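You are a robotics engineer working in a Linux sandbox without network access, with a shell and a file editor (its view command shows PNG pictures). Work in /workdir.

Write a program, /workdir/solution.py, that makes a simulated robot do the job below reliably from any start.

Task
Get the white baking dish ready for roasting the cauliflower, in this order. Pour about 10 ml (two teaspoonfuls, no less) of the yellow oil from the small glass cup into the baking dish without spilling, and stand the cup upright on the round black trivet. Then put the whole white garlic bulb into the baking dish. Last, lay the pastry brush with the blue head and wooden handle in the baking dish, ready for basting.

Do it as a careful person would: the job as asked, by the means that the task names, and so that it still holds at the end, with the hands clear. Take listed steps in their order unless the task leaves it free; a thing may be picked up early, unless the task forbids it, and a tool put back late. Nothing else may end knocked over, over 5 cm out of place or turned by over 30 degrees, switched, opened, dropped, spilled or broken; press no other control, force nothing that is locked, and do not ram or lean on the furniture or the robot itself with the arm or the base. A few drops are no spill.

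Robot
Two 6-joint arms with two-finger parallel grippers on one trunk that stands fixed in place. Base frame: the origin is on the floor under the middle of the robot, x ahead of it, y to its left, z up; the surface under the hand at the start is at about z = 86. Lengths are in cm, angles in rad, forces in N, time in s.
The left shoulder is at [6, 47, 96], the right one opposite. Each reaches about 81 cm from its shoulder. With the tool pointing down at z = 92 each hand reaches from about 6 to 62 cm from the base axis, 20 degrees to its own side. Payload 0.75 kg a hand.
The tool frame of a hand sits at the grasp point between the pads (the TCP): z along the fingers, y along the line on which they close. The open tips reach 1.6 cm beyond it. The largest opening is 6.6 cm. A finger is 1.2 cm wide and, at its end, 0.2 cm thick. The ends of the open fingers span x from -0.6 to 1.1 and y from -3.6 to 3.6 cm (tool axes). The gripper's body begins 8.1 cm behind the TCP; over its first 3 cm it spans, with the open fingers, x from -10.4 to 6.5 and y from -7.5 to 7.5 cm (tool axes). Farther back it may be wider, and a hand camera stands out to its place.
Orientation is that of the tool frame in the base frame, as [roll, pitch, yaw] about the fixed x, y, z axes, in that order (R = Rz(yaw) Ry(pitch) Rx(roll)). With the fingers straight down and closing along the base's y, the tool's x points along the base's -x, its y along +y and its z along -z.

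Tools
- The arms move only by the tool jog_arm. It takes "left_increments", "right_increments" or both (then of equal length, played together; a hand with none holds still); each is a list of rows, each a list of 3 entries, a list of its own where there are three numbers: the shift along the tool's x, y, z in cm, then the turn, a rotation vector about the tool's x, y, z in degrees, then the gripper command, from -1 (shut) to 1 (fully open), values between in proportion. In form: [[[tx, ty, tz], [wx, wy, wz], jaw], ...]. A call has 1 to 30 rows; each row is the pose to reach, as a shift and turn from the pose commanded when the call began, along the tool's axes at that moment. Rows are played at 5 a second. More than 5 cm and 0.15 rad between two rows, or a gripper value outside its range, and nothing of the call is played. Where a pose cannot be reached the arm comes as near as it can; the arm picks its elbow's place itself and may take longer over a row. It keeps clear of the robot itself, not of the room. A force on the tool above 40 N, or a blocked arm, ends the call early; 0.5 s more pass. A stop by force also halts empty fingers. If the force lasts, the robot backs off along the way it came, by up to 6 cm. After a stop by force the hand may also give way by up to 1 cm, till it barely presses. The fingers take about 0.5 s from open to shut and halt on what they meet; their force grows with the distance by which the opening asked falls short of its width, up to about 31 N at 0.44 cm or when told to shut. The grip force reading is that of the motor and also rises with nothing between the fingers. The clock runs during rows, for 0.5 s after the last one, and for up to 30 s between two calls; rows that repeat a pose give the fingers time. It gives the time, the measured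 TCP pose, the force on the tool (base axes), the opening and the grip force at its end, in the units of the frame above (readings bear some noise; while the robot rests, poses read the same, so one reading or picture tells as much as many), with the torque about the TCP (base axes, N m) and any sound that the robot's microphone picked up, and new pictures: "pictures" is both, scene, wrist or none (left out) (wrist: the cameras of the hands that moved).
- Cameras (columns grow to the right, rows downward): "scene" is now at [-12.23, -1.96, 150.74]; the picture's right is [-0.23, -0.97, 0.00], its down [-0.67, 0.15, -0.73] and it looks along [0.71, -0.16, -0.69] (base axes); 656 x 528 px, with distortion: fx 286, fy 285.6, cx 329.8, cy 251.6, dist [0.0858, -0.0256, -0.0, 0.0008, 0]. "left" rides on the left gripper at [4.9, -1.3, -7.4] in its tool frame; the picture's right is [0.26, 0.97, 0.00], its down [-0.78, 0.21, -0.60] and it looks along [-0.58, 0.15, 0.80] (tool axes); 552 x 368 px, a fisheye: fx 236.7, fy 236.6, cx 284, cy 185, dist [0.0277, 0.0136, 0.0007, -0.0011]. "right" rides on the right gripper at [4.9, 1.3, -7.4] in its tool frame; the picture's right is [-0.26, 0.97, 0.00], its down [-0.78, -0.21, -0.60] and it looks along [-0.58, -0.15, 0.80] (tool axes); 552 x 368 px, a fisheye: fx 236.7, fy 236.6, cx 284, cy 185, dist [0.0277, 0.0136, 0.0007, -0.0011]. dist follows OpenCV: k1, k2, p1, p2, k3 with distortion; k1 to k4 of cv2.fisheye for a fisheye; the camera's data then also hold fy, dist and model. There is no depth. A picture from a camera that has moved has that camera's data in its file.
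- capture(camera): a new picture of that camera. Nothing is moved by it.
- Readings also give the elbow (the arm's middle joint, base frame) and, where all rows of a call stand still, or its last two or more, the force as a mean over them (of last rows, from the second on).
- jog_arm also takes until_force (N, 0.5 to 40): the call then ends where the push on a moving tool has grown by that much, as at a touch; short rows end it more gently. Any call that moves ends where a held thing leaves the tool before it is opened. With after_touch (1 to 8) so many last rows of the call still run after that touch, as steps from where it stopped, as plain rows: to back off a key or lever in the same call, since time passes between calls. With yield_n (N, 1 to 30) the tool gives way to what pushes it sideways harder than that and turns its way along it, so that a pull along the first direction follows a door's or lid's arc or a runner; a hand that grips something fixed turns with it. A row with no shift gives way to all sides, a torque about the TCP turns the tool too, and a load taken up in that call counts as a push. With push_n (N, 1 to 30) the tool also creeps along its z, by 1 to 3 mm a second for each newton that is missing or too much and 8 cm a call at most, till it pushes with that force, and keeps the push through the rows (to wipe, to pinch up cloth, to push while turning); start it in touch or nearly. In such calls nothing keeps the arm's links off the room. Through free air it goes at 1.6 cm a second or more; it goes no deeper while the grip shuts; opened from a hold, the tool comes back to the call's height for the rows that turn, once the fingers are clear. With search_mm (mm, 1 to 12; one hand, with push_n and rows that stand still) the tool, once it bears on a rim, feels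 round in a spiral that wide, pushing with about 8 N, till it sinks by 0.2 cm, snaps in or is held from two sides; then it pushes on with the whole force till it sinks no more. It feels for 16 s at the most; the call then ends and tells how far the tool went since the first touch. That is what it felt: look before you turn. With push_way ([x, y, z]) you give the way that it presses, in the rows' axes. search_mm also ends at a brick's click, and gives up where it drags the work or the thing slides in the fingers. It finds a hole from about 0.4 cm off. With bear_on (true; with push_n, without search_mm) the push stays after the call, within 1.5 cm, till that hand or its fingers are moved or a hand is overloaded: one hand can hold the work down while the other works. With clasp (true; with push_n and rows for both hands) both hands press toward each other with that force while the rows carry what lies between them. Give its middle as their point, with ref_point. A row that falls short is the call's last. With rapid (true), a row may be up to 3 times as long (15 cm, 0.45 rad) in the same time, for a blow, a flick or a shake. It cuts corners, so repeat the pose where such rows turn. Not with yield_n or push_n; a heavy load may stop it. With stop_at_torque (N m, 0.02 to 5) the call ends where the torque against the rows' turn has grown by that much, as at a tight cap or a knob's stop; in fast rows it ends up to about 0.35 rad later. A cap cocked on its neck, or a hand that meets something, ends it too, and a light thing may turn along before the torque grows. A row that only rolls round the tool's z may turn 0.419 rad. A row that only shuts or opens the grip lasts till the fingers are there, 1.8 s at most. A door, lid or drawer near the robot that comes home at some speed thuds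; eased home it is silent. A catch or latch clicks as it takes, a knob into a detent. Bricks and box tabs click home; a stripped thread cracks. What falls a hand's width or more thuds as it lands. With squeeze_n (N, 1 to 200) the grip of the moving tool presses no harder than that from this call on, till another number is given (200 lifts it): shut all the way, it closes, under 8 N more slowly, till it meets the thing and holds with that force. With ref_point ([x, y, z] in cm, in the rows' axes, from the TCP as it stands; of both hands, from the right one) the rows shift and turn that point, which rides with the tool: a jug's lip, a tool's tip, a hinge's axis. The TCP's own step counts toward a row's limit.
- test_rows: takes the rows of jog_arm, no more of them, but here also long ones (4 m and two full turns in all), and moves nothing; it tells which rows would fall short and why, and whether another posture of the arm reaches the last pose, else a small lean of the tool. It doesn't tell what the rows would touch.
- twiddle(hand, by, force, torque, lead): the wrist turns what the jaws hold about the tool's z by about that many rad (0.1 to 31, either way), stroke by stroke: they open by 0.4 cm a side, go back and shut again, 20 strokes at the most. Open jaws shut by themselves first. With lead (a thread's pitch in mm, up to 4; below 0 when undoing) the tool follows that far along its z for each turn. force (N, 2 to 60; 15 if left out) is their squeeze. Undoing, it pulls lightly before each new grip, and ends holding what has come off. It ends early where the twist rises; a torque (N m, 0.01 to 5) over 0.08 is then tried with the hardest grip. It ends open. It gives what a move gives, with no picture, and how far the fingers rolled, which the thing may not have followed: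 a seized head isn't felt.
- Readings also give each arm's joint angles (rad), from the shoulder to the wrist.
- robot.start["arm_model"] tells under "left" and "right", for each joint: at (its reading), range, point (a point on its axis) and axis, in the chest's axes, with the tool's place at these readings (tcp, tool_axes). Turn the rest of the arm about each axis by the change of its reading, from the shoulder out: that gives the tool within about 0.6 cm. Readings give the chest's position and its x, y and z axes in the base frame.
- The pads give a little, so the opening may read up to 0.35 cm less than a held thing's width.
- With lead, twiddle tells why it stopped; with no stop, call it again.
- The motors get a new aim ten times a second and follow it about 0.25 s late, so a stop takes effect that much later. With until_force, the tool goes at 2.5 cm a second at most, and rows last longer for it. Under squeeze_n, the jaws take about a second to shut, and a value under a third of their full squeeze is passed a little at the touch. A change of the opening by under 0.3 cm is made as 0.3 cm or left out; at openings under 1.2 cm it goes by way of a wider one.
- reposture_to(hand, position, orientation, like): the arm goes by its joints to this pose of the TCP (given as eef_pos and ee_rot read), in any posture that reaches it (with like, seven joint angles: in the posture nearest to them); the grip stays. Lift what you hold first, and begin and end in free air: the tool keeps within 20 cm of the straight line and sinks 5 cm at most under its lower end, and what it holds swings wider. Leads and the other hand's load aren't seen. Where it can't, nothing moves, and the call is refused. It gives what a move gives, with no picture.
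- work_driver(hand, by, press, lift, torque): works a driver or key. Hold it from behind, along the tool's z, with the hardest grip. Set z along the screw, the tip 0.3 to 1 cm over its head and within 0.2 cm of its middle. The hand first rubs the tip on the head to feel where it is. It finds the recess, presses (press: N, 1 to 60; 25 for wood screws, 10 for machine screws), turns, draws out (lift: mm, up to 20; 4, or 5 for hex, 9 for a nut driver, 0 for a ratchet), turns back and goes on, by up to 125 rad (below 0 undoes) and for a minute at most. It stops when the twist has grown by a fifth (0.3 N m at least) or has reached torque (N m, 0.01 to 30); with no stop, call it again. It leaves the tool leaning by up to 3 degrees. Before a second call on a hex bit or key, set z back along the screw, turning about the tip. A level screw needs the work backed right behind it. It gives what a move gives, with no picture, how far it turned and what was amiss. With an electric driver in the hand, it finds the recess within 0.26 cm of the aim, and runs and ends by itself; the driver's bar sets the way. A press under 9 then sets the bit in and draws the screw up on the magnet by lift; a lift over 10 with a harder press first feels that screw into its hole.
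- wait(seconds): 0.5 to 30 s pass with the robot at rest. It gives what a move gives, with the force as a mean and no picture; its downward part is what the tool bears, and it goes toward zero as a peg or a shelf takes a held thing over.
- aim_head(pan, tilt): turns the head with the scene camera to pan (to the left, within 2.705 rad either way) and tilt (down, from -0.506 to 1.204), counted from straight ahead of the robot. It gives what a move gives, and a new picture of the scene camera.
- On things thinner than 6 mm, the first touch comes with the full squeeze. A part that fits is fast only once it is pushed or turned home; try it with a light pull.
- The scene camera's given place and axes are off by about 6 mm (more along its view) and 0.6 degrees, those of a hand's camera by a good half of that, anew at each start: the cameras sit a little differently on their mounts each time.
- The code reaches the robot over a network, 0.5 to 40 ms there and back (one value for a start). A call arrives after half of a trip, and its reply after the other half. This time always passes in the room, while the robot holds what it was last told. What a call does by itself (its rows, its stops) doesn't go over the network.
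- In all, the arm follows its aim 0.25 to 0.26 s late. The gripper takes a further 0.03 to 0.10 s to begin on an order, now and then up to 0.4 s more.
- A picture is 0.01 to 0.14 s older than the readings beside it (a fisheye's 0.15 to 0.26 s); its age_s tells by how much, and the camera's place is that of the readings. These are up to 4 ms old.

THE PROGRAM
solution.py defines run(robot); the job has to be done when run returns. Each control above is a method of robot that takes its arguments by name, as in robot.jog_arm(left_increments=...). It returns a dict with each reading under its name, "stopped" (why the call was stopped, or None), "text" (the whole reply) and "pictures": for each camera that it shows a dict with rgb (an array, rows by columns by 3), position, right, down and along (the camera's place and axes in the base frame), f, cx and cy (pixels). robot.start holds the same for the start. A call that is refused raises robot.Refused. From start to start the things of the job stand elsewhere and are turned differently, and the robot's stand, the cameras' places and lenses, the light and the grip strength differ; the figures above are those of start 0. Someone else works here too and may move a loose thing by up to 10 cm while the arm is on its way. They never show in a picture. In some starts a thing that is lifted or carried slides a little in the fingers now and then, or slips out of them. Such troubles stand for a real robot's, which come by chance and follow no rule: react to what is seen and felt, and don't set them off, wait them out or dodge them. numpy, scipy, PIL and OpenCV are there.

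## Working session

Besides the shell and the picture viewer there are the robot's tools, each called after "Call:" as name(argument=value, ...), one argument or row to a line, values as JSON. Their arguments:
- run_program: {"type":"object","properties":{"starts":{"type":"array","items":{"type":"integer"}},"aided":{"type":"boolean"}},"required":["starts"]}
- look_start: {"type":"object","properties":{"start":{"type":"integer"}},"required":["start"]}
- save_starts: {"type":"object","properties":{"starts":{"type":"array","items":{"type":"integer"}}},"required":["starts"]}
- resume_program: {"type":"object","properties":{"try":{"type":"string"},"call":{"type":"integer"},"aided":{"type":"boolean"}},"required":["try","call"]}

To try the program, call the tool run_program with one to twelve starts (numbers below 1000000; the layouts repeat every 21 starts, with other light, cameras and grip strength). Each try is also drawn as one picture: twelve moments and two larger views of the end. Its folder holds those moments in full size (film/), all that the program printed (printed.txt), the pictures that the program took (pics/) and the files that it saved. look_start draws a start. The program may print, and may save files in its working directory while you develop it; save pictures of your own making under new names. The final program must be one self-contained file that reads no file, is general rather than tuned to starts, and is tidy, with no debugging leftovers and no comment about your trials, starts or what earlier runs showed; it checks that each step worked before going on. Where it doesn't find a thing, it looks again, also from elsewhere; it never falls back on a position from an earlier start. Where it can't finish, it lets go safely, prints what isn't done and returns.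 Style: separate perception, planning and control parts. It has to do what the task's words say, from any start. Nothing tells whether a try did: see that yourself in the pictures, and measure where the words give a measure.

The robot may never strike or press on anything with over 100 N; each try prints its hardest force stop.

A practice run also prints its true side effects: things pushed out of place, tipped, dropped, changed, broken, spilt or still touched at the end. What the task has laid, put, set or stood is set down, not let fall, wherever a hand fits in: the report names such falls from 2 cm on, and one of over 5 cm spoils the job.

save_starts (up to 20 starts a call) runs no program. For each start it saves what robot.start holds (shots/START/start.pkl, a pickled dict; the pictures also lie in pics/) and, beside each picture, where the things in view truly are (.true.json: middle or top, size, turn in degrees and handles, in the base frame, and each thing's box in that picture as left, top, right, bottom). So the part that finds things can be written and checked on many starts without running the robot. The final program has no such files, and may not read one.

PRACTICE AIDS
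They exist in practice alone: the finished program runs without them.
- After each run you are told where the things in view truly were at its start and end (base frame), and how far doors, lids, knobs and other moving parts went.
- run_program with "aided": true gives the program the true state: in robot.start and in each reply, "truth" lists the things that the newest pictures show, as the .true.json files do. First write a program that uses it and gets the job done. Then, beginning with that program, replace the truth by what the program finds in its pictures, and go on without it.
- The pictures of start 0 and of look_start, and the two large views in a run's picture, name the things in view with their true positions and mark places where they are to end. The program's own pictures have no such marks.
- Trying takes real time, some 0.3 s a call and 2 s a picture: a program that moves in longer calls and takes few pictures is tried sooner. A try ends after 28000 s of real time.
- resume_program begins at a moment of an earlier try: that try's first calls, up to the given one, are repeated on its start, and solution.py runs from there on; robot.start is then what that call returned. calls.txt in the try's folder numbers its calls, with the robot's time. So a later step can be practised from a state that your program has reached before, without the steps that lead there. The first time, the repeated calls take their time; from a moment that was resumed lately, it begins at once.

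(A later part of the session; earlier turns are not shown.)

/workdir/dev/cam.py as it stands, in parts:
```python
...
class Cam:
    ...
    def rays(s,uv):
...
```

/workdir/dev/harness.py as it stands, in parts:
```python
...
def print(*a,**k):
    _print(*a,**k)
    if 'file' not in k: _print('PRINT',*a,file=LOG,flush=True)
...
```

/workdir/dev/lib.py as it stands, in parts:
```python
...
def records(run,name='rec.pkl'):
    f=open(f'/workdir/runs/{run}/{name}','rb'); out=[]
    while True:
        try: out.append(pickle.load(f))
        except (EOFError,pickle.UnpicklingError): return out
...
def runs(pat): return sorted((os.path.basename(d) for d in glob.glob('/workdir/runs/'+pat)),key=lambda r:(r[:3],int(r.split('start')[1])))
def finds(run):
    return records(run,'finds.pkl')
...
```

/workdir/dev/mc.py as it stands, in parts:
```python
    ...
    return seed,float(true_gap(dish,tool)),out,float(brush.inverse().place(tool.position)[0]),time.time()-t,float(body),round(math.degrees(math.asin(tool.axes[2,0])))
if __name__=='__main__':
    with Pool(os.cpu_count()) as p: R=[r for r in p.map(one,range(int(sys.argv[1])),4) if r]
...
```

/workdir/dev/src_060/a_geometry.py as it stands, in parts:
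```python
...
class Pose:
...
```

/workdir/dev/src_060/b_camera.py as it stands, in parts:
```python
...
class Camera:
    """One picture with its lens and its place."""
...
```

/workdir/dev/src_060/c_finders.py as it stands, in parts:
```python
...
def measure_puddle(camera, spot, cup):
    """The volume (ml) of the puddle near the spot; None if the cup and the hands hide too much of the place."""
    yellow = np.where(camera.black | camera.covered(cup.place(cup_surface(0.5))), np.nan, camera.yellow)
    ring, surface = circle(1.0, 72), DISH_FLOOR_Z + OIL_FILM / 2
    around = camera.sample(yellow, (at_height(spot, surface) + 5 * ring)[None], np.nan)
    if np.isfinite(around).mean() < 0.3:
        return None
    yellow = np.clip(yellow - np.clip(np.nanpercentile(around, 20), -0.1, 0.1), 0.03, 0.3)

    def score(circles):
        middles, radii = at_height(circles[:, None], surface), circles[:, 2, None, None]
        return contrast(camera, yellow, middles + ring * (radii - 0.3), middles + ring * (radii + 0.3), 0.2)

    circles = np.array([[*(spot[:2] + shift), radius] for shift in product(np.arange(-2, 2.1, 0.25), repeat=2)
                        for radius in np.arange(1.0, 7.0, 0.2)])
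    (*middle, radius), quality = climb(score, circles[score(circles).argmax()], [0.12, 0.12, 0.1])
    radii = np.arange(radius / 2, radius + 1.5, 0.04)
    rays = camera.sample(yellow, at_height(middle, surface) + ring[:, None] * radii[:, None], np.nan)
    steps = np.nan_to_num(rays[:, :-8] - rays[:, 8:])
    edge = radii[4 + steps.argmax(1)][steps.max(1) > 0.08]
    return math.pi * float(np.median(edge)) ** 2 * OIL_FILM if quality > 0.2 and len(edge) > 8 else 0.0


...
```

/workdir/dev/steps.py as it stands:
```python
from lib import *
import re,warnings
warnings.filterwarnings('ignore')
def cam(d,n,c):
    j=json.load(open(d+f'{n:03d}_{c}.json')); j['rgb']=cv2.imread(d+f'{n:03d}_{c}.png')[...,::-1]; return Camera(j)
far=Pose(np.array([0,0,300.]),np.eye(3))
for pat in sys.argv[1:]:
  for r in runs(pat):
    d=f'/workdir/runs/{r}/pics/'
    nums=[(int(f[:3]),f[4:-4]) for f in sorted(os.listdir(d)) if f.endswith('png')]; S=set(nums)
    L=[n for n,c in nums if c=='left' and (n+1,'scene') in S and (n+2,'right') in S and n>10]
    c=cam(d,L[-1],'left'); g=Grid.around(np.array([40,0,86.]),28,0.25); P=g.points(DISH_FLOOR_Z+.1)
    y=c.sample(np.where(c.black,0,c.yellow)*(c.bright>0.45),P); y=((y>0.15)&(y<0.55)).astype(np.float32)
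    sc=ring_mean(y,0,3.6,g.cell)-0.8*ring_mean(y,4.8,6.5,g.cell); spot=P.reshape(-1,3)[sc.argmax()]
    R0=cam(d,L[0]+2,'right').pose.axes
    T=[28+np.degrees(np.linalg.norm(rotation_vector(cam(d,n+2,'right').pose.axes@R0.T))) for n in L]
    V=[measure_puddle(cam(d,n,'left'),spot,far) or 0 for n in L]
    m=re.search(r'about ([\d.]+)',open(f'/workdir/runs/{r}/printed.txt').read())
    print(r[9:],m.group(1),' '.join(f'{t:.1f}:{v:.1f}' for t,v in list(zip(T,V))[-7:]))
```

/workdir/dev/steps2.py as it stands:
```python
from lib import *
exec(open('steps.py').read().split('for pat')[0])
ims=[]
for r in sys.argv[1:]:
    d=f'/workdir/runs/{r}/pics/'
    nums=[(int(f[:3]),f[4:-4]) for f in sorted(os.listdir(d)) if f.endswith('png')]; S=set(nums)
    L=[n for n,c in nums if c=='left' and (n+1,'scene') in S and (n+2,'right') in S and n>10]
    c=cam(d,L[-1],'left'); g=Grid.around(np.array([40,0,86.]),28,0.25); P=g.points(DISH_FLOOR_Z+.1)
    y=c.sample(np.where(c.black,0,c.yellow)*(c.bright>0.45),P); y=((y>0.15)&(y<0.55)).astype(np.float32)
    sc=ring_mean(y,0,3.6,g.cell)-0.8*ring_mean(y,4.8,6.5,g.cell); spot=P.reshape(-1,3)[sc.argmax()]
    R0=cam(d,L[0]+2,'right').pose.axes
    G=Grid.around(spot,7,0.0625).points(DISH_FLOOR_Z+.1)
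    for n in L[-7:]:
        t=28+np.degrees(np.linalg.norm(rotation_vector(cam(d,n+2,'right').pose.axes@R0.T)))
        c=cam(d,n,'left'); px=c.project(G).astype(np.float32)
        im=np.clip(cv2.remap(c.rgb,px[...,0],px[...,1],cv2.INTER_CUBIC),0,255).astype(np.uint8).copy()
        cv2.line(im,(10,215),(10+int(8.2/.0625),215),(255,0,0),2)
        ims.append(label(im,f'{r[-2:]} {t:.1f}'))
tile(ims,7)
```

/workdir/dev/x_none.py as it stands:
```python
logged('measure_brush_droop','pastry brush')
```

View /workdir/dev/v2.png

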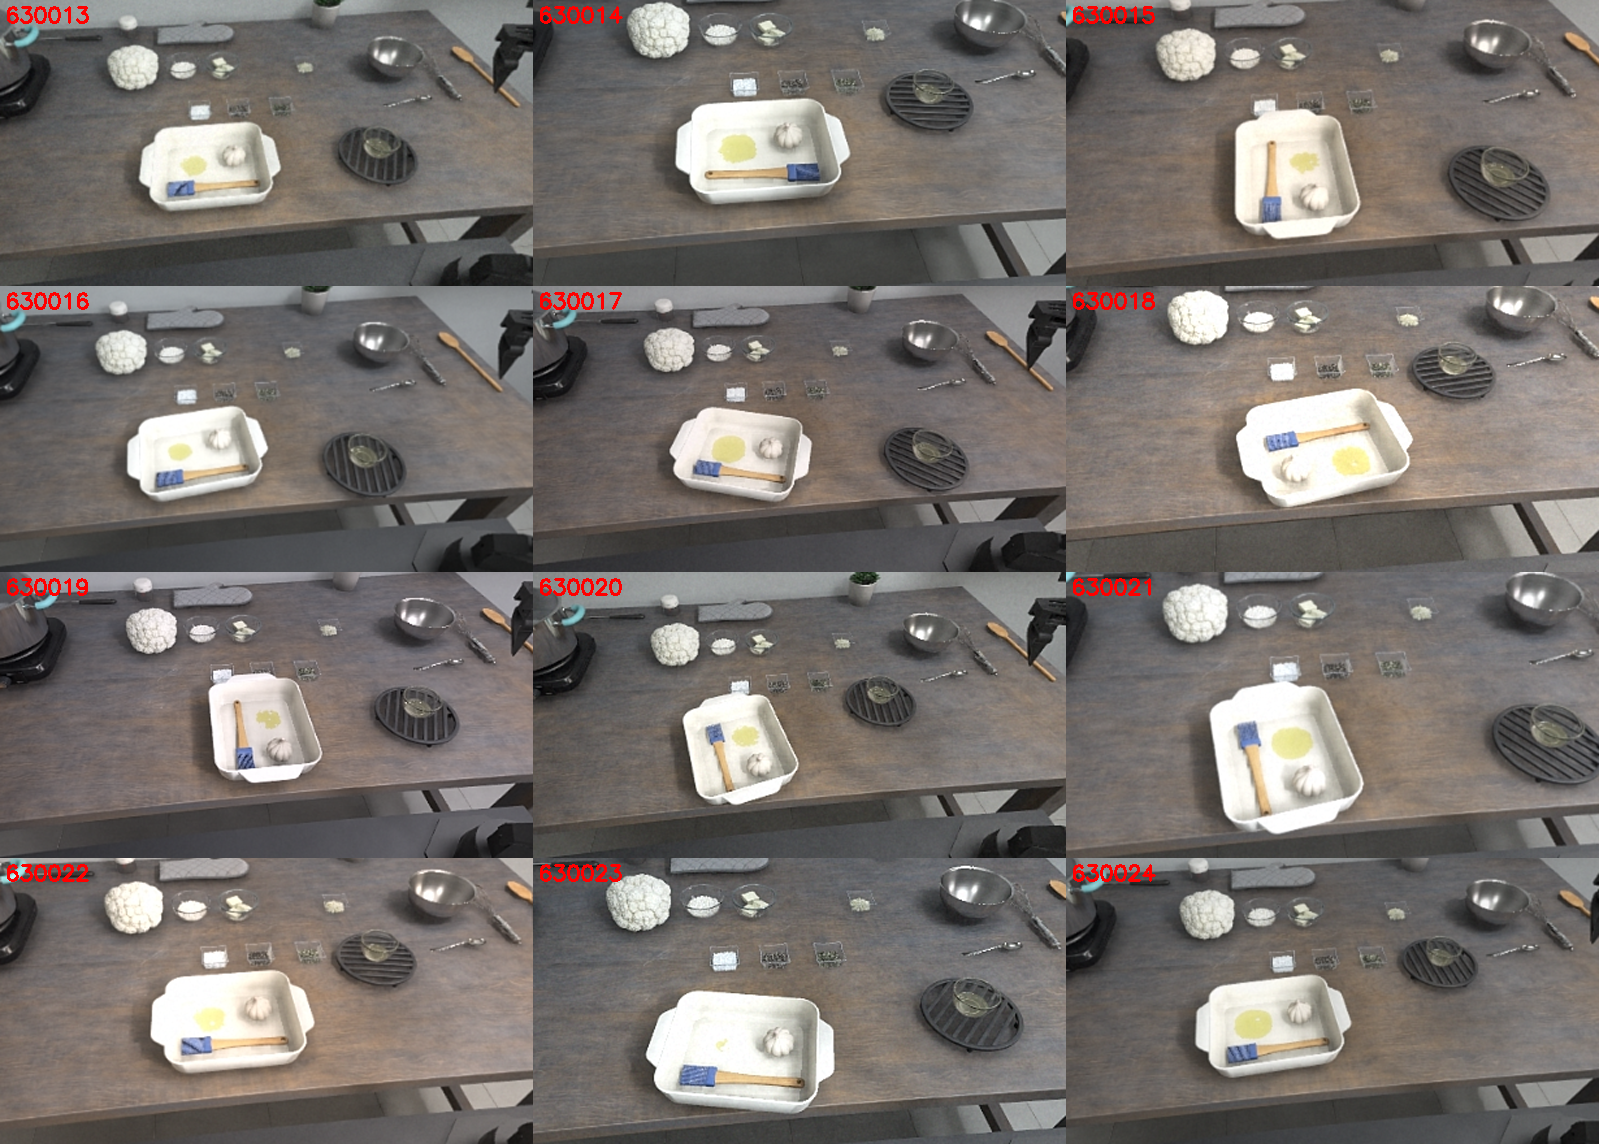

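View /workdir/dev/v.png

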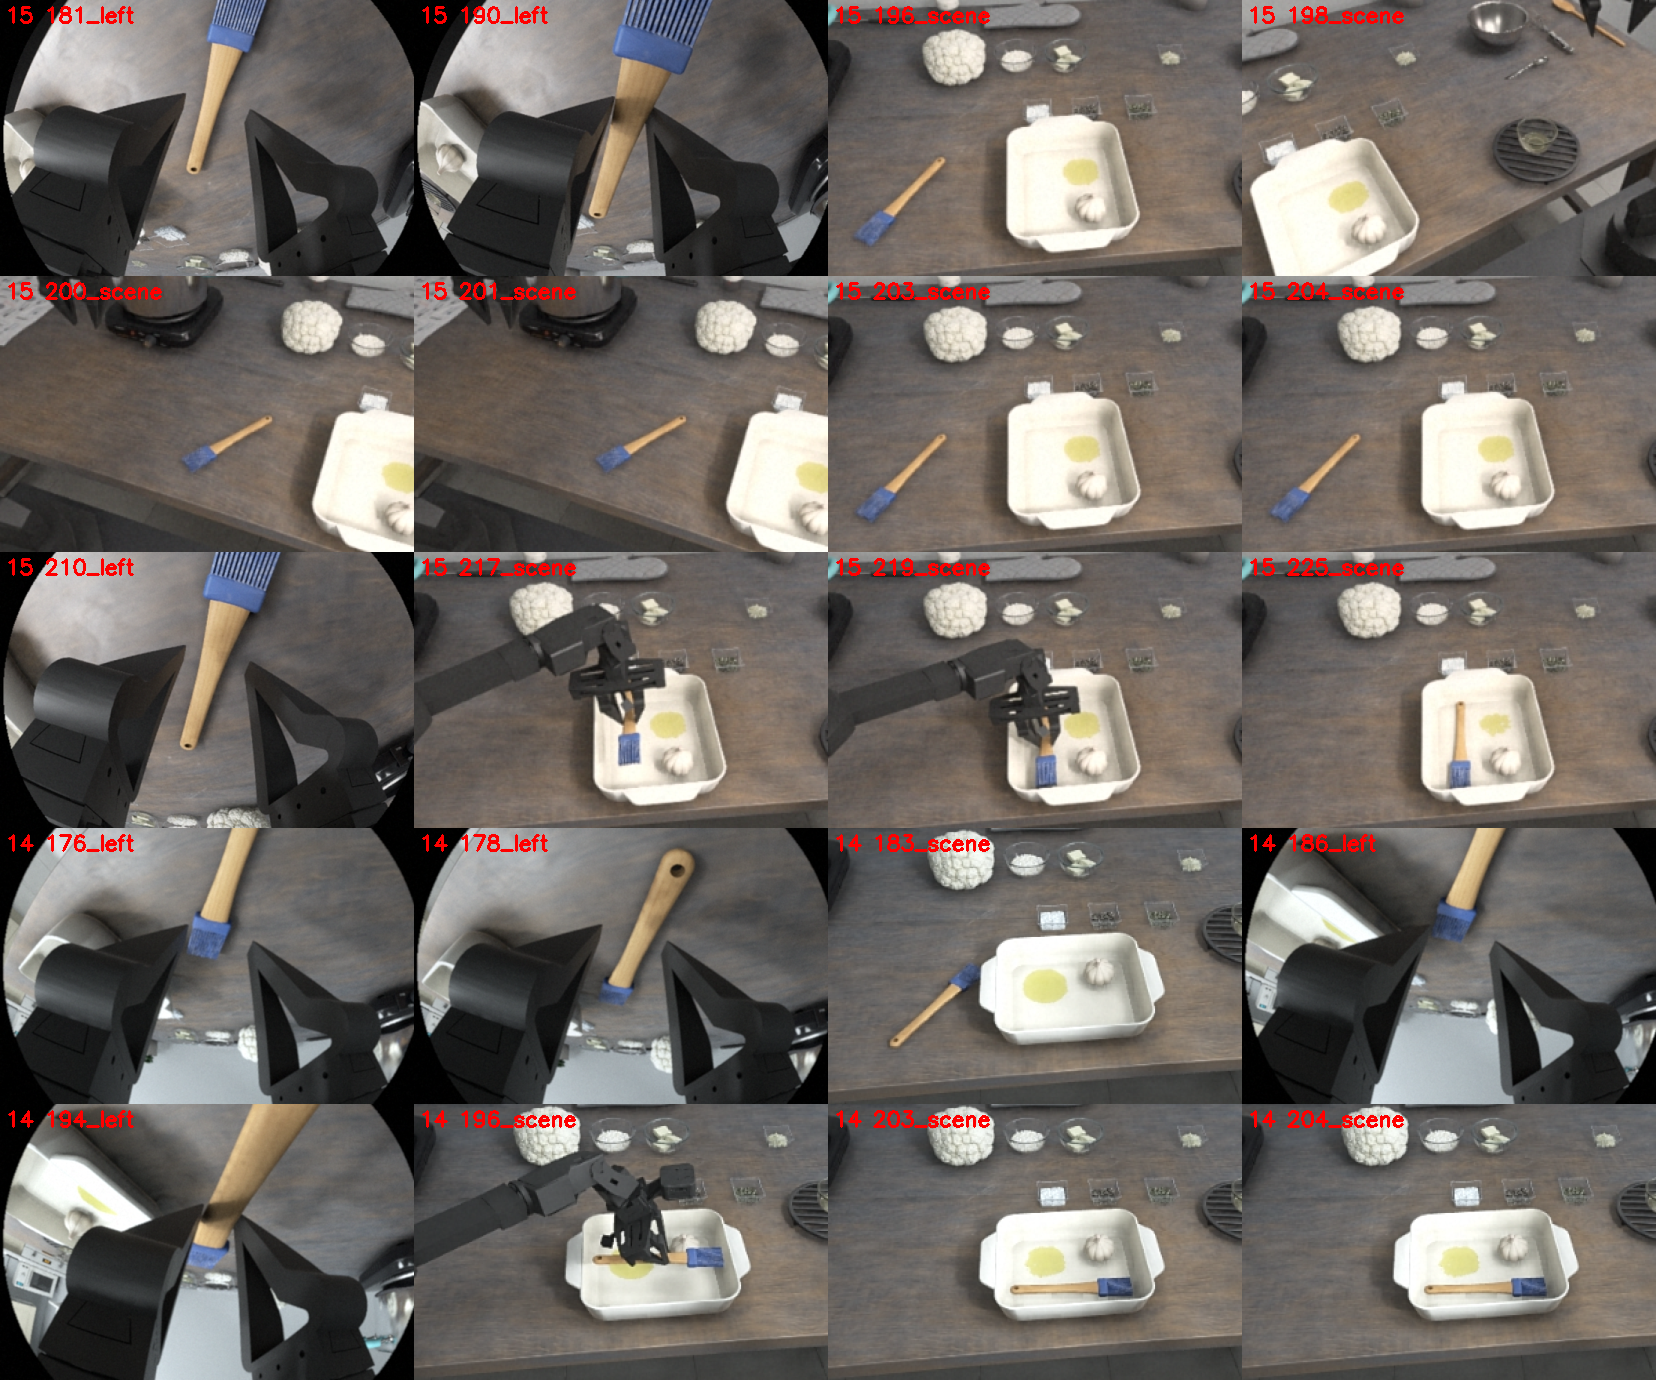

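```bash
cd /workdir/dev; sed -n 34,62p ../runs/066_start630014/calls.txt | tr '\n' ';'; echo; sed -n 34,62p ../runs/066_start630018/calls.txt | tr '\n' ';'; echo; python steps2.py 066_start630023 066_start630015 066_start630016 066_start630019; cmp ../solution.py ../runs/066_start630024/solution.py && echo final-is-tested; grep -n -i "trial\|start [0-9]\|earlier run\|debug\|TODO" ../solution.py; head -14 ../solution.py; grep -n "^# [A-Z]" ../solution.py
```

```text
34 53.4 s jog_arm;35 67.7 s capture;36 68.0 s capture;37 68.1 s capture;38 72.3 s jog_arm;39 72.3 s capture;40 75.1 s jog_arm;41 75.2 s capture;42 77.1 s jog_arm;43 77.1 s capture;44 79.3 s jog_arm;45 81.6 s jog_arm;46 85.0 s jog_arm;47 85.0 s capture;48 87.0 s jog_arm;49 92.7 s jog_arm;50 92.7 s capture;51 95.2 s jog_arm;52 96.5 s jog_arm;53 100.3 s jog_arm;54 100.3 s capture;55 100.7 s capture;56 103.5 s jog_arm;57 103.5 s capture;58 106.2 s jog_arm;59 106.2 s capture;60 110.3 s jog_arm;61 110.3 s capture;62 110.5 s capture;
34 54.2 s jog_arm;35 69.0 s capture;36 69.3 s capture;37 69.4 s capture;38 73.6 s jog_arm;39 73.6 s capture;40 76.5 s jog_arm;41 76.5 s capture;42 78.5 s jog_arm;43 78.5 s capture;44 80.8 s jog_arm;45 88.5 s jog_arm;46 90.9 s jog_arm;47 94.2 s jog_arm;48 94.3 s capture;49 100.6 s jog_arm;50 100.6 s capture;51 102.6 s jog_arm;52 107.2 s jog_arm;53 107.2 s capture;54 107.7 s capture;55 110.6 s jog_arm;56 110.6 s capture;57 113.0 s jog_arm;58 113.0 s capture;59 117.1 s jog_arm;60 117.2 s capture;61 117.3 s capture;62 117.6 s capture;
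final-is-tested
"""Pour oil into the baking dish, stand the cup on the trivet, add the garlic and the brush.

Parts, from top to bottom: geometry, perception, planning, control, the job.
Lengths are in cm, in the robot's base frame. Angles are in degrees, joint angles in rad.
"""
import math
from dataclasses import dataclass
from functools import cached_property
from itertools import product

import cv2
import numpy as np
from scipy.optimize import least_squares
from scipy.signal import fftconvolve
51:# Geometry
200:# Perception: cameras and their calibration
467:# Perception: the things of the job
784:# Planning
1099:# Control
1306:# The job
```

View /workdir/dev/v.png

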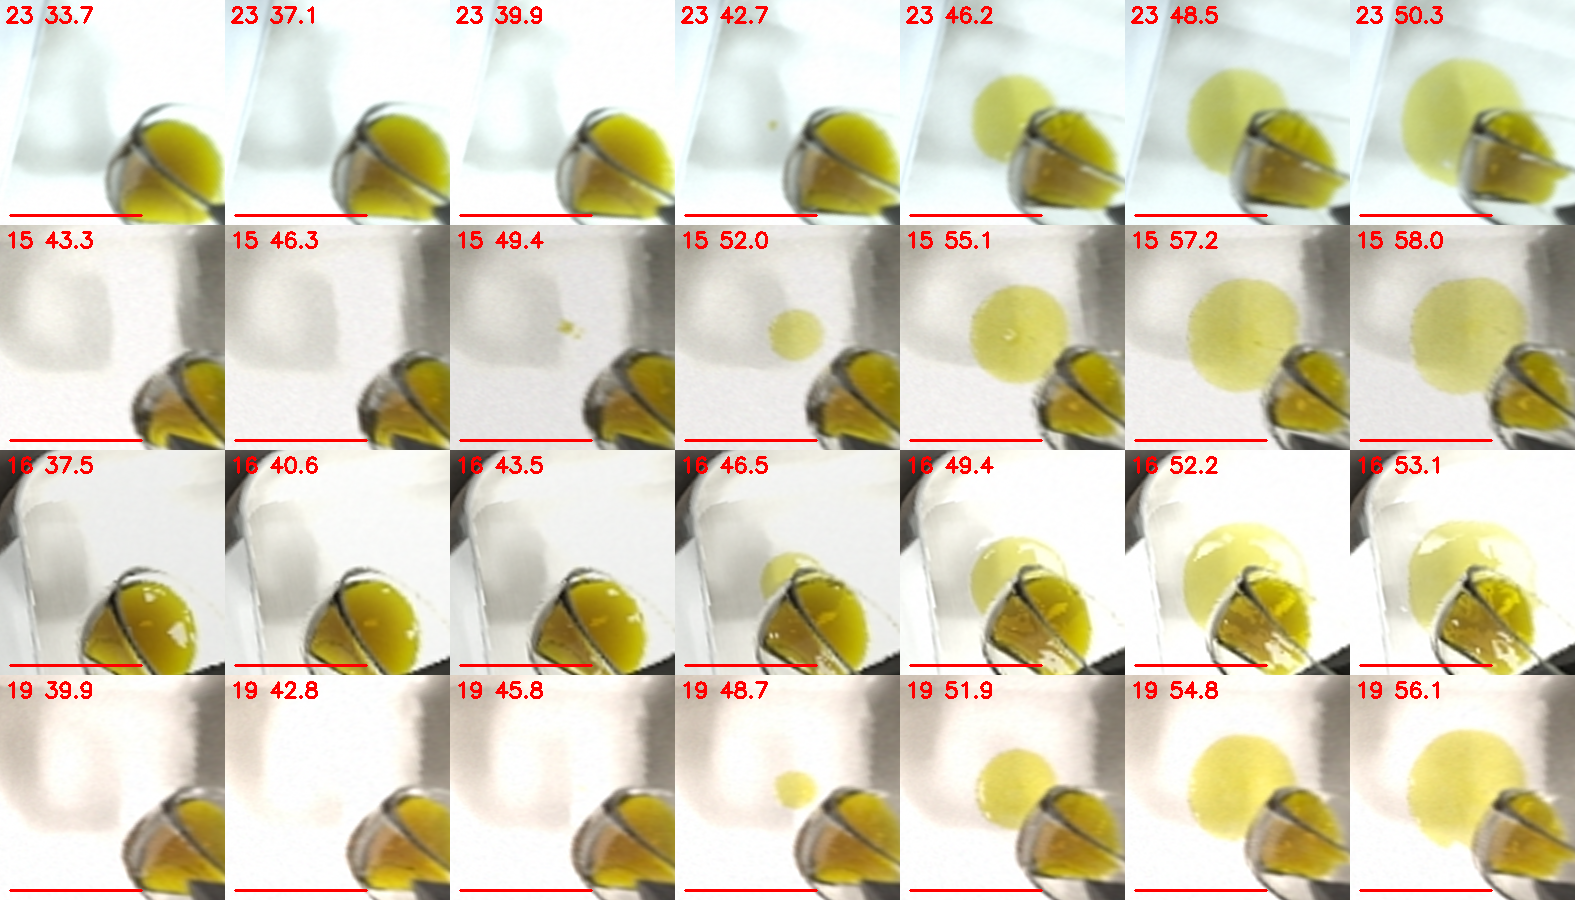

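```bash
cd /workdir/dev; python mk.py x_none.py; sed -n 200,215p src/c_finders.py >/dev/null; grep -n "def true_pose" -A22 src/b_camera.py; grep -n "def yellow" -B2 -A6 src/b_camera.py; grep -n "def covered" -A10 src/b_camera.py; cat pud8.py | head -40
```

```text
209:    def true_pose(self, name, camera, joints, values=None):
210-        own = (self.values if values is None else values)[self.SPANS[name]]
211-        if name == "scene":
212-            return camera.reported.nudged(own)
213-        arm = self.kinematics[name]
214-        mount = arm.forward(joints).inverse() @ camera.reported
215-        return (arm.forward(joints + own[:6]) @ mount).nudged(own[6:])
216-
217-    def fit(self, views):
218-        """Fit to views, each (camera name, camera, joint readings). Gives the matches per camera name."""
219-        grid, corners = Grid((20, 100), (-80, 65), 0.15), {}
220-        self._place(views)
221-        for hand in self.kinematics:
222-            first = next(index for index, view in enumerate(views) if view[0] == hand)
223-            tool = self.kinematics[hand].forward(views[first][2] + self.joint_offsets(hand))
224-            corners[first] = finger_corners([camera for name, camera, _ in views if name == hand], tool)
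225-        for reach, tolerance in ((30, 4.0), (12, 2.0), (5, 1.5)):
226-            owners, rays = self._matches(views, grid, reach)
227-            fit = least_squares(self._misfit, self.values, x_scale=self.SPREAD, max_nfev=25,
228-                                args=(views, owners, rays, corners, tolerance))
229-            self.values = fit.x
230-            self._place(views)
231-        good = np.abs(fit.fun[:2 * len(owners)]).reshape(-1, 2).max(1) < 1.0
93-
94-    @cached_property
95:    def yellow(self):
96-        """The share of blue that is missing: zero on white, high on the oil."""
97-        return blurred(1 - self.rgb[..., 2] / (self.rgb[..., :2].mean(2) + 1), 0.7)
98-
99-
100-class Grid:
101-    """A top view of a part of the table: rows run toward the robot, columns to its right."""
50:    def covered(self, points):
51-        """The pixels within the outline of a convex body."""
52-        mask = np.zeros(self.rgb.shape[:2], np.uint8)
53-        return cv2.fillConvexPoly(mask, cv2.convexHull(self.project(points).astype(np.int32)), 1) > 0
54-
55-    def crossing(self, points, z):
56-        """Where the lines of sight to the points pass that height."""
57-        sight = self.pose.position - points
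58-        return points + sight * (z - points[..., 2:]) / sight[..., 2:]
59-
60-    @cached_property
from lib import *
import inspect
src=open('src/c_finders.py').read(); a=src.index('def measure_puddle'); b=src.index('def guess_garlic')
s=src[a:b].replace('def measure_puddle','def edges_of'); s=s[:s.index('    return math.pi')]+'    return edge if quality>0.2 and len(edge)>8 else None\n'
exec(s)
out=[]
for r in runs('029_*')+runs('03[034]_*'):
    S={n:cam for tag,c,cam,T,n in survey(r)}; F=[f for f in finds(r) if f[0]=='measure_puddle']
    for k in range(0,len(F),3):
        if (F[k][5] or 0)<7: continue
        cup=Pose(*F[k][4][1])
        if cup.axes[2,2]>0.9: continue
        row=[edges_of(S[f[1]],f[4][0],cup) for f in F[k:k+3]]
        off=[edges_of(S[F[k][1]],F[k][4][0],cup.shifted(d)) for d in ([1.5,0,0],[-1.5,0,0],[0,1.5,0],[0,-1.5,0],[0,0,2])]
        out.append((r,row,off))
pickle.dump(out,open('/tmp/edges.pkl','wb'))
```

Call:
run_program(
  starts=[630015,630009,630001],
  aided=true,
)

```text
start 630015: the program ran to its end; ended at 282 s after 181 calls; force stops 0; side effects: none; picture: runs/067_start630015/film.png
truly, at the start (base frame, cm): glass oil cup middle [66.6, -20.1, 88.2], turned 88.0 degrees; baking dish middle [37.3, -4.0, 88.7], turned -179.0 degrees; trivet middle [32.9, -43.5, 86.9], turned -135.0 degrees; garlic bulb middle [33.4, -24.8, 88.6], turned 71.0 degrees; pastry brush middle [39.1, 24.6, 86.6], turned 133.0 degrees; seasoning dish middle [58.2, -21.9, 87.2], turned -91.0 degrees; salt dish middle [59.0, 1.0, 87.2], turned -91.0 degrees; pepper dish middle [58.8, -9.8, 87.2], turned -90.0 degrees
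truly, at the end (base frame, cm): glass oil cup middle [33.4, -43.9, 90.0], turned 29.0 degrees; baking dish middle [37.3, -4.0, 88.7], turned -179.0 degrees; trivet middle [32.9, -43.5, 86.9], turned -135.0 degrees; garlic bulb middle [31.2, -7.3, 89.2], turned 90.0 degrees; pastry brush middle [37.4, 0.4, 87.2], turned -1.0 degrees; hot plate dial middle [59.4, 55.5, 89.2], turned to -0.0 degrees (shut 0.0, open -240.0); teaspoon middle [57.5, -58.0, 86.7], turned -86.0 degrees; steel pot middle [73.5, 58.5, 99.9], turned -90.0 degrees; whisk middle [68.0, -71.5, 88.3], turned 2.0 degrees; hot plate middle [73.4, 58.5, 89.7], turned -90.0 degrees
truly, parts that move: hot plate dial turns from 0 (shut) to -240 (open) degrees: -0 at the start, -0 to -0 on the way, -0 at the end
Poured about 11.2 ml.
Done.

start 630009: the program ran to its end; ended at 279 s after 180 calls; force stops 0; side effects: none; picture: runs/067_start630009/film.png
truly, at the start (base frame, cm): glass oil cup middle [78.8, -28.2, 88.2], turned 127.0 degrees; baking dish middle [36.2, -12.8, 88.7], turned 174.0 degrees; trivet middle [41.0, -50.5, 86.9], turned -9.0 degrees; garlic bulb middle [34.5, -30.3, 88.6], turned -168.0 degrees; pastry brush middle [34.5, 28.2, 86.6], turned -82.0 degrees; hot plate dial middle [59.4, 50.5, 89.2], turned to -0.0 degrees (shut 0.0, open -240.0); steel pot middle [73.5, 53.5, 99.9], turned -90.0 degrees; seasoning dish middle [58.2, -26.8, 87.2], turned -91.0 degrees; pepper dish middle [58.8, -14.8, 87.2], turned -90.0 degrees; hot plate middle [73.4, 53.5, 89.7], turned -90.0 degrees; salt dish middle [59.0, -4.0, 87.2], turned -91.0 degrees
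truly, at the end (base frame, cm): glass oil cup middle [41.4, -50.4, 90.0], turned 59.0 degrees; baking dish middle [36.2, -12.8, 88.7], turned 173.0 degrees; trivet middle [41.0, -50.5, 86.9], turned -9.0 degrees; garlic bulb middle [29.2, -15.6, 89.2], turned -150.0 degrees; pastry brush middle [36.2, -8.6, 87.2], turned 175.0 degrees; hot plate dial middle [59.4, 50.5, 89.2], turned to -0.0 degrees (shut 0.0, open -240.0); teaspoon middle [57.5, -63.0, 86.7], turned -86.0 degrees; steel pot middle [73.5, 53.5, 99.9], turned -90.0 degrees
truly, parts that move: hot plate dial turns from 0 (shut) to -240 (open) degrees: -0 at the start, -0 to -0 on the way, -0 at the end
Poured about 11.5 ml.
Done.

start 630001: the program ran to its end; ended at 264 s after 170 calls; force stops 0; side effects: none; picture: runs/067_start630001/film.png
truly, at the start (base frame, cm): glass oil cup middle [75.5, -28.5, 88.2], turned 64.0 degrees; baking dish middle [38.0, -6.0, 88.7], turned -90.0 degrees; trivet middle [54.5, -41.7, 86.9], turned 79.0 degrees; garlic bulb middle [38.2, -35.6, 88.6], turned -128.0 degrees; pastry brush middle [40.0, 20.0, 86.6], turned -10.0 degrees; hot plate dial middle [59.4, 50.5, 89.2], turned to -0.0 degrees (shut 0.0, open -240.0); seasoning dish middle [58.2, -26.8, 87.2], turned -91.0 degrees; steel pot middle [73.5, 53.5, 99.9], turned -90.0 degrees; pepper dish middle [58.8, -14.8, 87.2], turned -90.0 degrees; hot plate middle [73.4, 53.5, 89.7], turned -90.0 degrees; salt dish middle [59.0, -4.0, 87.2], turned -91.0 degrees
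truly, at the end (base frame, cm): glass oil cup middle [54.9, -41.7, 90.0], turned 57.0 degrees; baking dish middle [38.0, -6.0, 88.7], turned -90.0 degrees; trivet middle [54.5, -41.7, 86.9], turned 79.0 degrees; garlic bulb middle [41.3, -11.9, 89.2], turned -103.0 degrees; pastry brush middle [33.4, -6.1, 87.2], turned 89.0 degrees; hot plate dial middle [59.4, 50.5, 89.2], turned to -0.0 degrees (shut 0.0, open -240.0); teaspoon middle [57.5, -63.0, 86.7], turned -86.0 degrees; steel pot middle [73.5, 53.5, 99.9], turned -90.0 degrees
truly, parts that move: hot plate dial turns from 0 (shut) to -240 (open) degrees: -0 at the start, -0 to -0 on the way, -0 at the end
Poured about 12.6 ml.
Done.
```

```bash
cd /workdir/dev; cp final_060.py ../solution.py; for s in 630015 630009 630001; do echo $s; grep measure_puddle ../runs/067_start$s/log.txt | tail -15 | cut -c1-50 | paste - - -; done
```

```text
630015
    measure_puddle w 0.00 q0.05 0.2s | true ([37.3	    measure_puddle s 0.00 q0.01 0.2s | true ([37.3	    measure_puddle w 0.00 q0.00 0.2s | true ([37.3
    measure_puddle w 2.82 q0.65 0.1s | true ([37.4	    measure_puddle s 0.00 q0.02 0.2s | true ([37.4	    measure_puddle w 0.20 q0.38 0.1s | true ([37.4
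    measure_puddle w 6.29 q0.64 0.2s | true ([37.5	    measure_puddle s 0.00 q0.02 0.3s | true ([37.5	    measure_puddle w 6.11 q0.46 0.2s | true ([37.5
    measure_puddle w 9.17 q0.63 0.2s | true ([37.7	    measure_puddle s 3.37 q0.22 0.3s | true ([37.7	    measure_puddle w 9.11 q0.48 0.2s | true ([37.7
    measure_puddle w 10.71 q0.62 0.2s | true ([37.	    measure_puddle s 12.93 q0.22 0.2s | true ([37.	    measure_puddle w 10.98 q0.52 0.2s | true ([37.
630009
    measure_puddle w 0.93 q0.85 0.2s | true ([36.0	    measure_puddle s 0.00 q0.01 0.3s | true ([36.0	    measure_puddle w 0.00 q0.01 0.2s | true ([36.0
    measure_puddle w 5.46 q0.67 0.2s | true ([36.1	    measure_puddle s 0.25 q0.29 0.2s | true ([36.2	    measure_puddle w None q0.00 0.0s | true ([36.2
    measure_puddle w 9.36 q0.65 0.2s | true ([36.3	    measure_puddle s 9.68 q0.38 0.2s | true ([36.3	    measure_puddle w None q0.00 0.0s | true ([36.3
    measure_puddle w 10.12 q0.64 0.2s | true ([36.	    measure_puddle s 11.15 q0.40 0.2s | true ([36.	    measure_puddle w None q0.00 0.0s | true ([36.3
    measure_puddle w 11.53 q0.65 0.2s | true ([36.	    measure_puddle s 11.95 q0.44 0.2s | true ([36.	    measure_puddle w 0.18 q0.38 0.2s | true ([36.2
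630001
    measure_puddle w 0.15 q0.44 0.2s | true ([36.5	    measure_puddle s 0.00 q0.01 0.3s | true ([36.5	    measure_puddle w 0.00 q0.00 0.2s | true ([36.5
    measure_puddle w 0.15 q0.63 0.2s | true ([36.6	    measure_puddle s 0.00 q0.01 0.3s | true ([36.6	    measure_puddle w 0.00 q0.00 0.2s | true ([36.6
    measure_puddle w 5.26 q0.53 0.2s | true ([36.6	    measure_puddle s 0.00 q0.01 0.2s | true ([36.6	    measure_puddle w 0.15 q0.26 0.2s | true ([36.5
    measure_puddle w 10.37 q0.57 0.2s | true ([36.	    measure_puddle s 10.24 q0.23 0.2s | true ([36.	    measure_puddle w 11.08 q0.47 0.2s | true ([36.
    measure_puddle w 12.00 q0.54 0.2s | true ([36.	    measure_puddle s 14.47 q0.32 0.3s | true ([36.	    measure_puddle w 12.91 q0.48 0.2s | true ([36.
```

```bash
cd /workdir/dev; for p in $(ls ../runs | cut -c1-3 | sort -u); do n=$(ls ../runs/${p}_*/rec.pkl 2>/dev/null | wc -l); m=$(grep -l measure_puddle ../runs/${p}_*/log.txt 2>/dev/null | wc -l); k=$(ls -d ../runs/${p}_*/pics 2>/dev/null| wc -l); echo -n "$p:$n/$m/$k "; done; echo; nproc; df -h /workdir | tail -1; grep -n "^def contrast" -A12 src/*.py; grep -n "^def climb" -A14 src/*.py; grep -n "def sample" -A10 src/b_camera.py; grep -n "def black" -B1 -A5 src/b_camera.py; sed -n 150,198p src/a_geometry.py; ls ../shots | wc -l
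```

```text
002:0/0/1 004:0/0/1 005:0/0/3 006:0/0/1 007:0/0/1 008:0/0/1 009:0/0/1 010:0/0/1 011:0/0/1 012:0/0/1 013:6/0/6 014:10/0/10 015:1/1/1 016:4/2/4 017:0/0/1 018:0/0/1 019:0/0/1 020:0/0/1 021:1/1/1 022:1/1/1 023:1/1/1 024:1/1/1 025:1/1/1 026:6/6/6 027:12/12/12 028:8/8/8 029:10/10/10 030:12/12/12 031:1/0/1 032:5/0/5 033:6/6/6 034:6/6/6 035:6/6/6 036:12/12/12 037:12/12/12 038:12/12/12 039:12/11/12 040:4/4/4 041:2/2/2 042:12/12/12 043:12/12/12 044:0/0/12 045:0/0/12 046:2/2/2 047:0/0/1 048:0/0/1 049:0/0/1 050:0/0/1 051:4/4/4 052:12/12/12 053:0/0/12 054:0/0/12 055:10/0/10 056:1/1/1 057:10/0/10 058:1/0/1 059:12/0/12 060:0/0/12 061:0/0/1 062:0/0/1 063:0/0/1 064:0/0/1 065:0/0/1 066:0/0/12 067:3/3/3 
2
/dev/vda        252G   23G   59G  28% /
src/c_finders.py:35:def contrast(camera, image, inner, outer, full):
src/c_finders.py-36-    """For each row of point pairs: how clearly the image is higher at the inner ones, from -1 to 1."""
src/c_finders.py-37-    step = camera.sample(image, inner, np.nan) - camera.sample(image, outer, np.nan)
src/c_finders.py-38-    return np.tanh(np.nan_to_num(step) / full).mean(1)
src/c_finders.py-39-
src/c_finders.py-40-
src/c_finders.py-41-def ring_kernel(inner, outer, cell):
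src/c_finders.py-42-    span = np.arange(-math.ceil(outer / cell), math.ceil(outer / cell) + 1) * cell
src/c_finders.py-43-    radius = np.hypot(span[:, None], span[None])
src/c_finders.py-44-    kernel = ((radius >= inner) & (radius <= outer)).astype(np.float32)
src/c_finders.py-45-    return kernel / kernel.sum()
src/c_finders.py-46-
src/c_finders.py-47-
src/c_finders.py:6:def climb(score, start, steps, rounds=5, width=2):
src/c_finders.py-7-    """The numbers near the start with the best score, searched on ever finer lattices, and that score."""
src/c_finders.py-8-    best, steps = np.array(start, float), np.array(steps, float)
src/c_finders.py-9-    lattice = np.array(list(product(range(-width, width + 1), repeat=len(best))))
src/c_finders.py-10-    for _ in range(rounds):
src/c_finders.py-11-        candidates = best + lattice * steps
src/c_finders.py-12-        scores = score(candidates)
src/c_finders.py-13-        best, steps = candidates[scores.argmax()], steps * (0.5 if width > 1 else 0.7)
src/c_finders.py-14-    return best, float(scores.max())
src/c_finders.py-15-
src/c_finders.py-16-
src/c_finders.py-17-def scatter(score, usual, rounds=8, count=3000):
src/c_finders.py-18-    """The change from zero with the best score, searched at random; changes beyond the usual ones count for less."""
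src/c_finders.py-19-    chance, usual = np.random.default_rng(0), np.array(usual, float)
src/c_finders.py-20-    best, spread = np.zeros((1, len(usual))), usual
44:    def sample(self, image, points, outside=0.0):
45-        """The values of an image of this camera where it sees the points (an array of rows by columns by 3)."""
46-        pixels = self.project(points).astype(np.float32)
47-        return cv2.remap(image, pixels[..., 0], pixels[..., 1], cv2.INTER_LINEAR,
48-                         borderMode=cv2.BORDER_CONSTANT, borderValue=(outside,) * 4)
49-
50-    def covered(self, points):
51-        """The pixels within the outline of a convex body."""
52-        mask = np.zeros(self.rgb.shape[:2], np.uint8)
53-        return cv2.fillConvexPoly(mask, cv2.convexHull(self.project(points).astype(np.int32)), 1) > 0
54-
73-    @cached_property
74:    def black(self):
75-        """The pixels on and beside black things, such as the robot itself."""
76-        return eroded(blurred(self.rgb.max(2), 1.0) > BLACK, 5) == 0
77-
78-    @cached_property
79-    def bright(self):

class Kinematics:
    """The six joints of one arm, from the model that the robot reports."""

    def __init__(self, start, hand):
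        model, chest = start["arm_model"][hand], np.array(start["chest position"])
        self.rest = np.array(model["at"])[JOINTS]
        self.limits = np.array(model["range"])[JOINTS]
        self.points = np.array(model["point"])[JOINTS] + chest
        axes = np.array(model["axis"])[JOINTS]
        self.axes = axes / np.linalg.norm(axes, axis=1, keepdims=True)
        self.tool = Pose(np.array(model["tcp"]) + chest, orthonormal(np.array(model["tool_axes"]).T))
        self.shoulder = self.points[1]

    def chain(self, joints):
        """The tool's pose, and a point and the axis of each joint."""
        frame, points, axes = Pose(np.zeros(3), np.eye(3)), [], []
        for point, axis, swing in zip(self.points, self.axes, rotation(self.axes * (joints - self.rest)[:, None])):
            points.append(frame.place(point))
            axes.append(frame.axes @ axis)
            frame = frame @ Pose(point - swing @ point, swing)
        return frame @ self.tool, np.array(points), np.array(axes)

    def forward(self, joints):
        return self.chain(joints)[0]

    def inverse(self, pose, seed):
        """The joint angles near the seed that reach the pose, or None."""
        joints = np.array(seed, float)
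        for _ in range(50):
            tool, points, axes = self.chain(joints)
            error = np.r_[pose.position - tool.position, 20 * rotation_vector(pose.axes @ tool.axes.T)]
            if np.abs(error).max() < 0.005:
                inside = (joints > self.limits[:, 0] + 0.02) & (joints < self.limits[:, 1] - 0.02)
                return joints if inside.all() else None
            jacobian = np.r_[np.cross(axes, tool.position - points).T, 20 * axes.T]
            step = np.linalg.solve(jacobian.T @ jacobian + 0.05 * np.eye(6), jacobian.T @ error)
            joints += step * min(1.0, 0.3 / np.abs(step).max())
        return None

    def posture(self, pose):
        """The joint angles for a pose with the elbow up and the wrist bent down, or None."""
        wrist = pose.position - 20 * pose.axes[:, 2]
        seed = np.array([math.radians(bearing(wrist - self.shoulder)) * self.axes[0, 2], 0.2, 1.5, 0.0, 1.0, 0.0])
        tool, _, axes = self.chain(seed)
        seed[5] = rotation_vector(pose.axes @ tool.axes.T) @ axes[5]
        return self.inverse(pose, seed)

40
```

```bash
cd /workdir/dev; cat > pd1.py <<'E'
from lib import *
os.makedirs('/tmp/pud',exist_ok=True)
part=int(sys.argv[1])
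R=[r for p in ('029','030','033','034','035','036','037','038','039','040','041','042','043','046','051','052','067') for r in runs(p+'_*')]
for r in R[part::2]:
    try:
        F=[f for f in finds(r) if f[0]=='measure_puddle']
        if not F or len(F[0][4])<2: continue
        S={rec[0]:rec for rec in records(r) if rec[1]=='capture'}
    except Exception as e: print(r,e); continue
    out=[]
    for k in range(0,len(F)-2,3):
        cup=Pose(*F[k][4][1])
        row=[]
        for f in F[k:k+3]:
            name=S[f[1]][3]['camera']; pic=S[f[1]][4]['pictures'][name]
            row.append(dict(name=name,pic=pic,pose=(f[2][0],f[3][0]),spot=f[4][0],cup=f[4][1],old=f[5],n=f[1]))
        out.append(row)
    first=next((i for i,row in enumerate(out) if (row[0]['old'] or 0)>1),len(out))
    pickle.dump(out[max(0,first-2):],open(f'/tmp/pud/{r}.pkl','wb'))
E
(python pd1.py 0 & python pd1.py 1; wait) 2>&1 | tail; ls /tmp/pud | wc -l; du -sh /tmp/pud
cat > pd2.py <<'E'
from lib import *
def load(r):
    for row in pickle.load(open(f'/tmp/pud/{r}.pkl','rb')):
        o=[]
        for m in row:
            c=Camera(m['pic']); c.pose=Pose(*m['pose']); o.append((m['name'],c,m['spot'],Pose(*m['cup'])))
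        yield o
ALL=sorted(f[:-4] for f in os.listdir('/tmp/pud'))
if __name__=='__main__':
    src=open('src/c_finders.py').read(); a=src.index('def measure_puddle'); b=src.index('def guess_garlic')
    s=src[a:b].replace('def measure_puddle','def feats'); s=s[:s.index('    edge = radii')]+'    return dict(q=quality,r=radius,mid=np.array(middle),edge=radii[4+steps.argmax(1)],step=steps.max(1),seen=np.isfinite(rays[:,-45:-30]).all(1))\n'
    exec(s)
    part=int(sys.argv[1]); out={}
    for r in ALL[part::2]:
        out[r]=[(math.degrees(math.acos(row[0][3].axes[2,2])),row[0][2],{n:feats(c,sp,cup) for n,c,sp,cup in row}) for row in load(r)]
    pickle.dump(out,open(f'/tmp/feat{part}.pkl','wb'))
E
time (OMP_NUM_THREADS=1 python pd2.py 0 & OMP_NUM_THREADS=1 python pd2.py 1; wait) 2>&1 | tail
```

```text
138
2.0G	/tmp/pud
real	4m18.360s
user	7m25.729s
sys	0m59.504s
```

```bash
cd /workdir/dev; cat > pd3.py <<'E'
import pickle,numpy as np,math,cv2
np.set_printoptions(precision=2,suppress=True,linewidth=200)
D={**pickle.load(open('/tmp/feat0.pkl','rb')),**pickle.load(open('/tmp/feat1.pkl','rb'))}
def vol(f):
    if f is None: return np.nan
    e=f['edge'][f['step']>0.08]
    return math.pi*np.median(e)**2*.218 if f['q']>0.2 and len(e)>8 else 0.
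def arc(f):
    if f is None: return 0,0,0
    ok=(f['step']>0.08); e=f['edge']
    if ok.sum()<3: return 0,0,0
    ok&=np.abs(e-np.median(e[ok]))<0.25
    a=np.arange(72)[ok]*2*np.pi/72
    if ok.sum()<4: return 0,0,0
    A=np.c_[np.cos(a),np.sin(a),np.ones(len(a))]
    return ok.sum()/72, math.sqrt(np.linalg.pinv(A.T@A)[2,2]), np.hypot(np.cos(a).mean(),np.sin(a).mean())
rows=[]
for r in sorted(D):
    for k,(t,sp,F) in enumerate(D[r]):
        if t<20: continue
        rows.append((r,k,k==len(D[r])-1,t,[vol(F[n]) for n in ('left','scene','right')],[F[n]['q'] if F[n] else 0 for n in ('left','scene','right')],[arc(F[n]) for n in ('left','scene','right')]))
if __name__=='__main__':
    V=np.array([x[4] for x in rows]);Q=np.array([x[5] for x in rows]);A=np.array([x[6] for x in rows])
    big=np.nanmax(V,1)>7
    print(big.sum(),'left q',np.percentile(Q[big,0],[0,1,5,25,50]),'left share',np.percentile(A[big,0,0],[0,1,5,25,50]),'gain',np.percentile(A[big,0,1],[50,75,95,99,100]))
    good=big&(A[:,0,0]>0.5)
    for j in (1,2):
        for lo,hi in ((.01,.2),(.2,.3),(.3,.4),(.4,.5),(.5,.6),(.6,1.1)):
            m=good&(A[:,j,0]>=lo)&(A[:,j,0]<hi)&(V[:,j]>0)
            if m.sum(): print(j,'share',lo,hi,m.sum(),np.percentile(V[m,j]/V[m,0],[0,5,25,50,75,95,100]))
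    W=V*[1,.87,.83]
    for x,w,a in zip(rows,W,A):
        if np.nanmax(w)>8 and np.nanmax(w)>w[0]*1.03: print(x[0],x[1],'END' if x[2] else '   ',np.array(x[4]),'q',np.array(x[5]),'share',a[:,0],'gain',a[:,1])
E
python pd3.py
```

```text
Traceback (most recent call last):
  File "/workdir/dev/pd3.py", line 21, in <module>
    rows.append((r,k,k==len(D[r])-1,t,[vol(F[n]) for n in ('left','scene','right')],[F[n]['q'] if F[n] else 0 for n in ('left','scene','right')],[arc(F[n]) for n in ('left','scene','right')]))
                                           ~^^^
KeyError: 'scene'
```

```bash
cd /workdir/dev; sed -i "s/        if t<20: continue/        if t<20 or len(F)<3: continue/" pd3.py; python pd3.py
```

```text
369 left q [0.31 0.38 0.45 0.53 0.59] left share [0.28 0.47 0.5  0.62 0.69] gain [0.17 0.21 0.3  0.4  0.69]
1 share 0.01 0.2 14 [0.03 0.03 0.31 0.84 0.99 1.09 1.11]
1 share 0.2 0.3 58 [0.02 0.04 0.16 0.89 1.09 1.23 1.39]
1 share 0.3 0.4 70 [0.02 0.04 0.31 0.88 1.04 1.2  1.28]
1 share 0.4 0.5 85 [0.62 0.87 0.94 1.01 1.08 1.15 1.25]
1 share 0.5 0.6 51 [0.9  0.93 1.   1.04 1.07 1.13 2.52]
1 share 0.6 1.1 29 [0.94 0.98 1.   1.03 1.05 1.07 1.1 ]
2 share 0.2 0.3 2 [0.43 0.43 0.44 0.46 0.47 0.48 0.48]
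2 share 0.3 0.4 14 [0.02 0.02 0.03 0.34 0.65 1.09 1.1 ]
2 share 0.4 0.5 46 [0.02 0.02 0.24 0.69 0.94 1.05 1.18]
2 share 0.5 0.6 138 [0.87 0.92 0.98 1.03 1.08 1.22 3.43]
2 share 0.6 1.1 108 [0.91 0.95 1.   1.04 1.07 1.15 2.55]
030_start65 9     [12.56 15.91 14.62] q [0.51 0.26 0.59] share [0.65 0.38 0.68] gain [0.2  0.64 0.18]
030_start67 4     [10.79 13.23 11.42] q [0.63 0.28 0.52] share [0.74 0.25 0.62] gain [0.16 2.25 0.21]
034_start67 11     [ 4.56  9.11 11.23] q [0.35 0.3  0.53] share [0.47 0.28 0.57] gain [0.45 1.49 0.27]
035_start65 5     [11.86 15.12 12.76] q [0.58 0.26 0.55] share [0.68 0.36 0.62] gain [0.18 0.92 0.22]
037_start1009 4     [11.34 15.5   0.75] q [0.56 0.24 0.43] share [0.67 0.29 0.47] gain [0.19 1.63 0.45]
037_start1010 6     [10.11 13.2  13.52] q [0.46 0.38 0.57] share [0.49 0.53 0.65] gain [0.26 0.27 0.2 ]
037_start1011 5     [ 8.76  9.72 11.18] q [0.46 0.23 0.54] share [0.49 0.12 0.62] gain [0.28 1.27 0.22]
037_start1012 6     [11.39 14.26 12.34] q [0.62 0.29 0.54] share [0.72 0.26 0.62] gain [0.16 1.02 0.21]
039_start2010 4     [11.23 13.8  11.72] q [0.64 0.27 0.52] share [0.74 0.33 0.6 ] gain [0.16 1.14 0.24]
039_start2012 4     [ 5.   12.58 12.76] q [0.47 0.4  0.53] share [0.51 0.53 0.61] gain [0.22 0.29 0.23]
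042_start2016 4     [ 9.72 11.67  9.52] q [0.66 0.28 0.49] share [0.78 0.36 0.57] gain [0.15 0.83 0.27]
042_start2017 6 END [11.33 14.12 13.41] q [0.52 0.31 0.47] share [0.61 0.43 0.56] gain [0.21 0.57 0.29]
043_start2019 4     [ 8.08 11.32 11.27] q [0.46 0.33 0.52] share [0.49 0.28 0.6 ] gain [0.26 0.96 0.24]
043_start2019 5 END [ 8.52 12.91 12.38] q [0.46 0.33 0.53] share [0.46 0.32 0.61] gain [0.3  0.55 0.23]
051_start67 6     [ 6.56  9.14 10.32] q [0.54 0.28 0.49] share [0.61 0.25 0.51] gain [0.18 1.02 0.28]
051_start67 7     [ 8.34  8.63 11.26] q [0.49 0.31 0.47] share [0.51 0.35 0.51] gain [0.31 0.81 0.24]
067_start630001 4 END [12.   14.47 12.91] q [0.54 0.32 0.48] share [0.64 0.46 0.57] gain [0.2  0.48 0.27]
067_start630015 5 END [10.71 12.93 10.98] q [0.62 0.22 0.52] share [0.72 0.32 0.6 ] gain [0.16 1.28 0.24]
```

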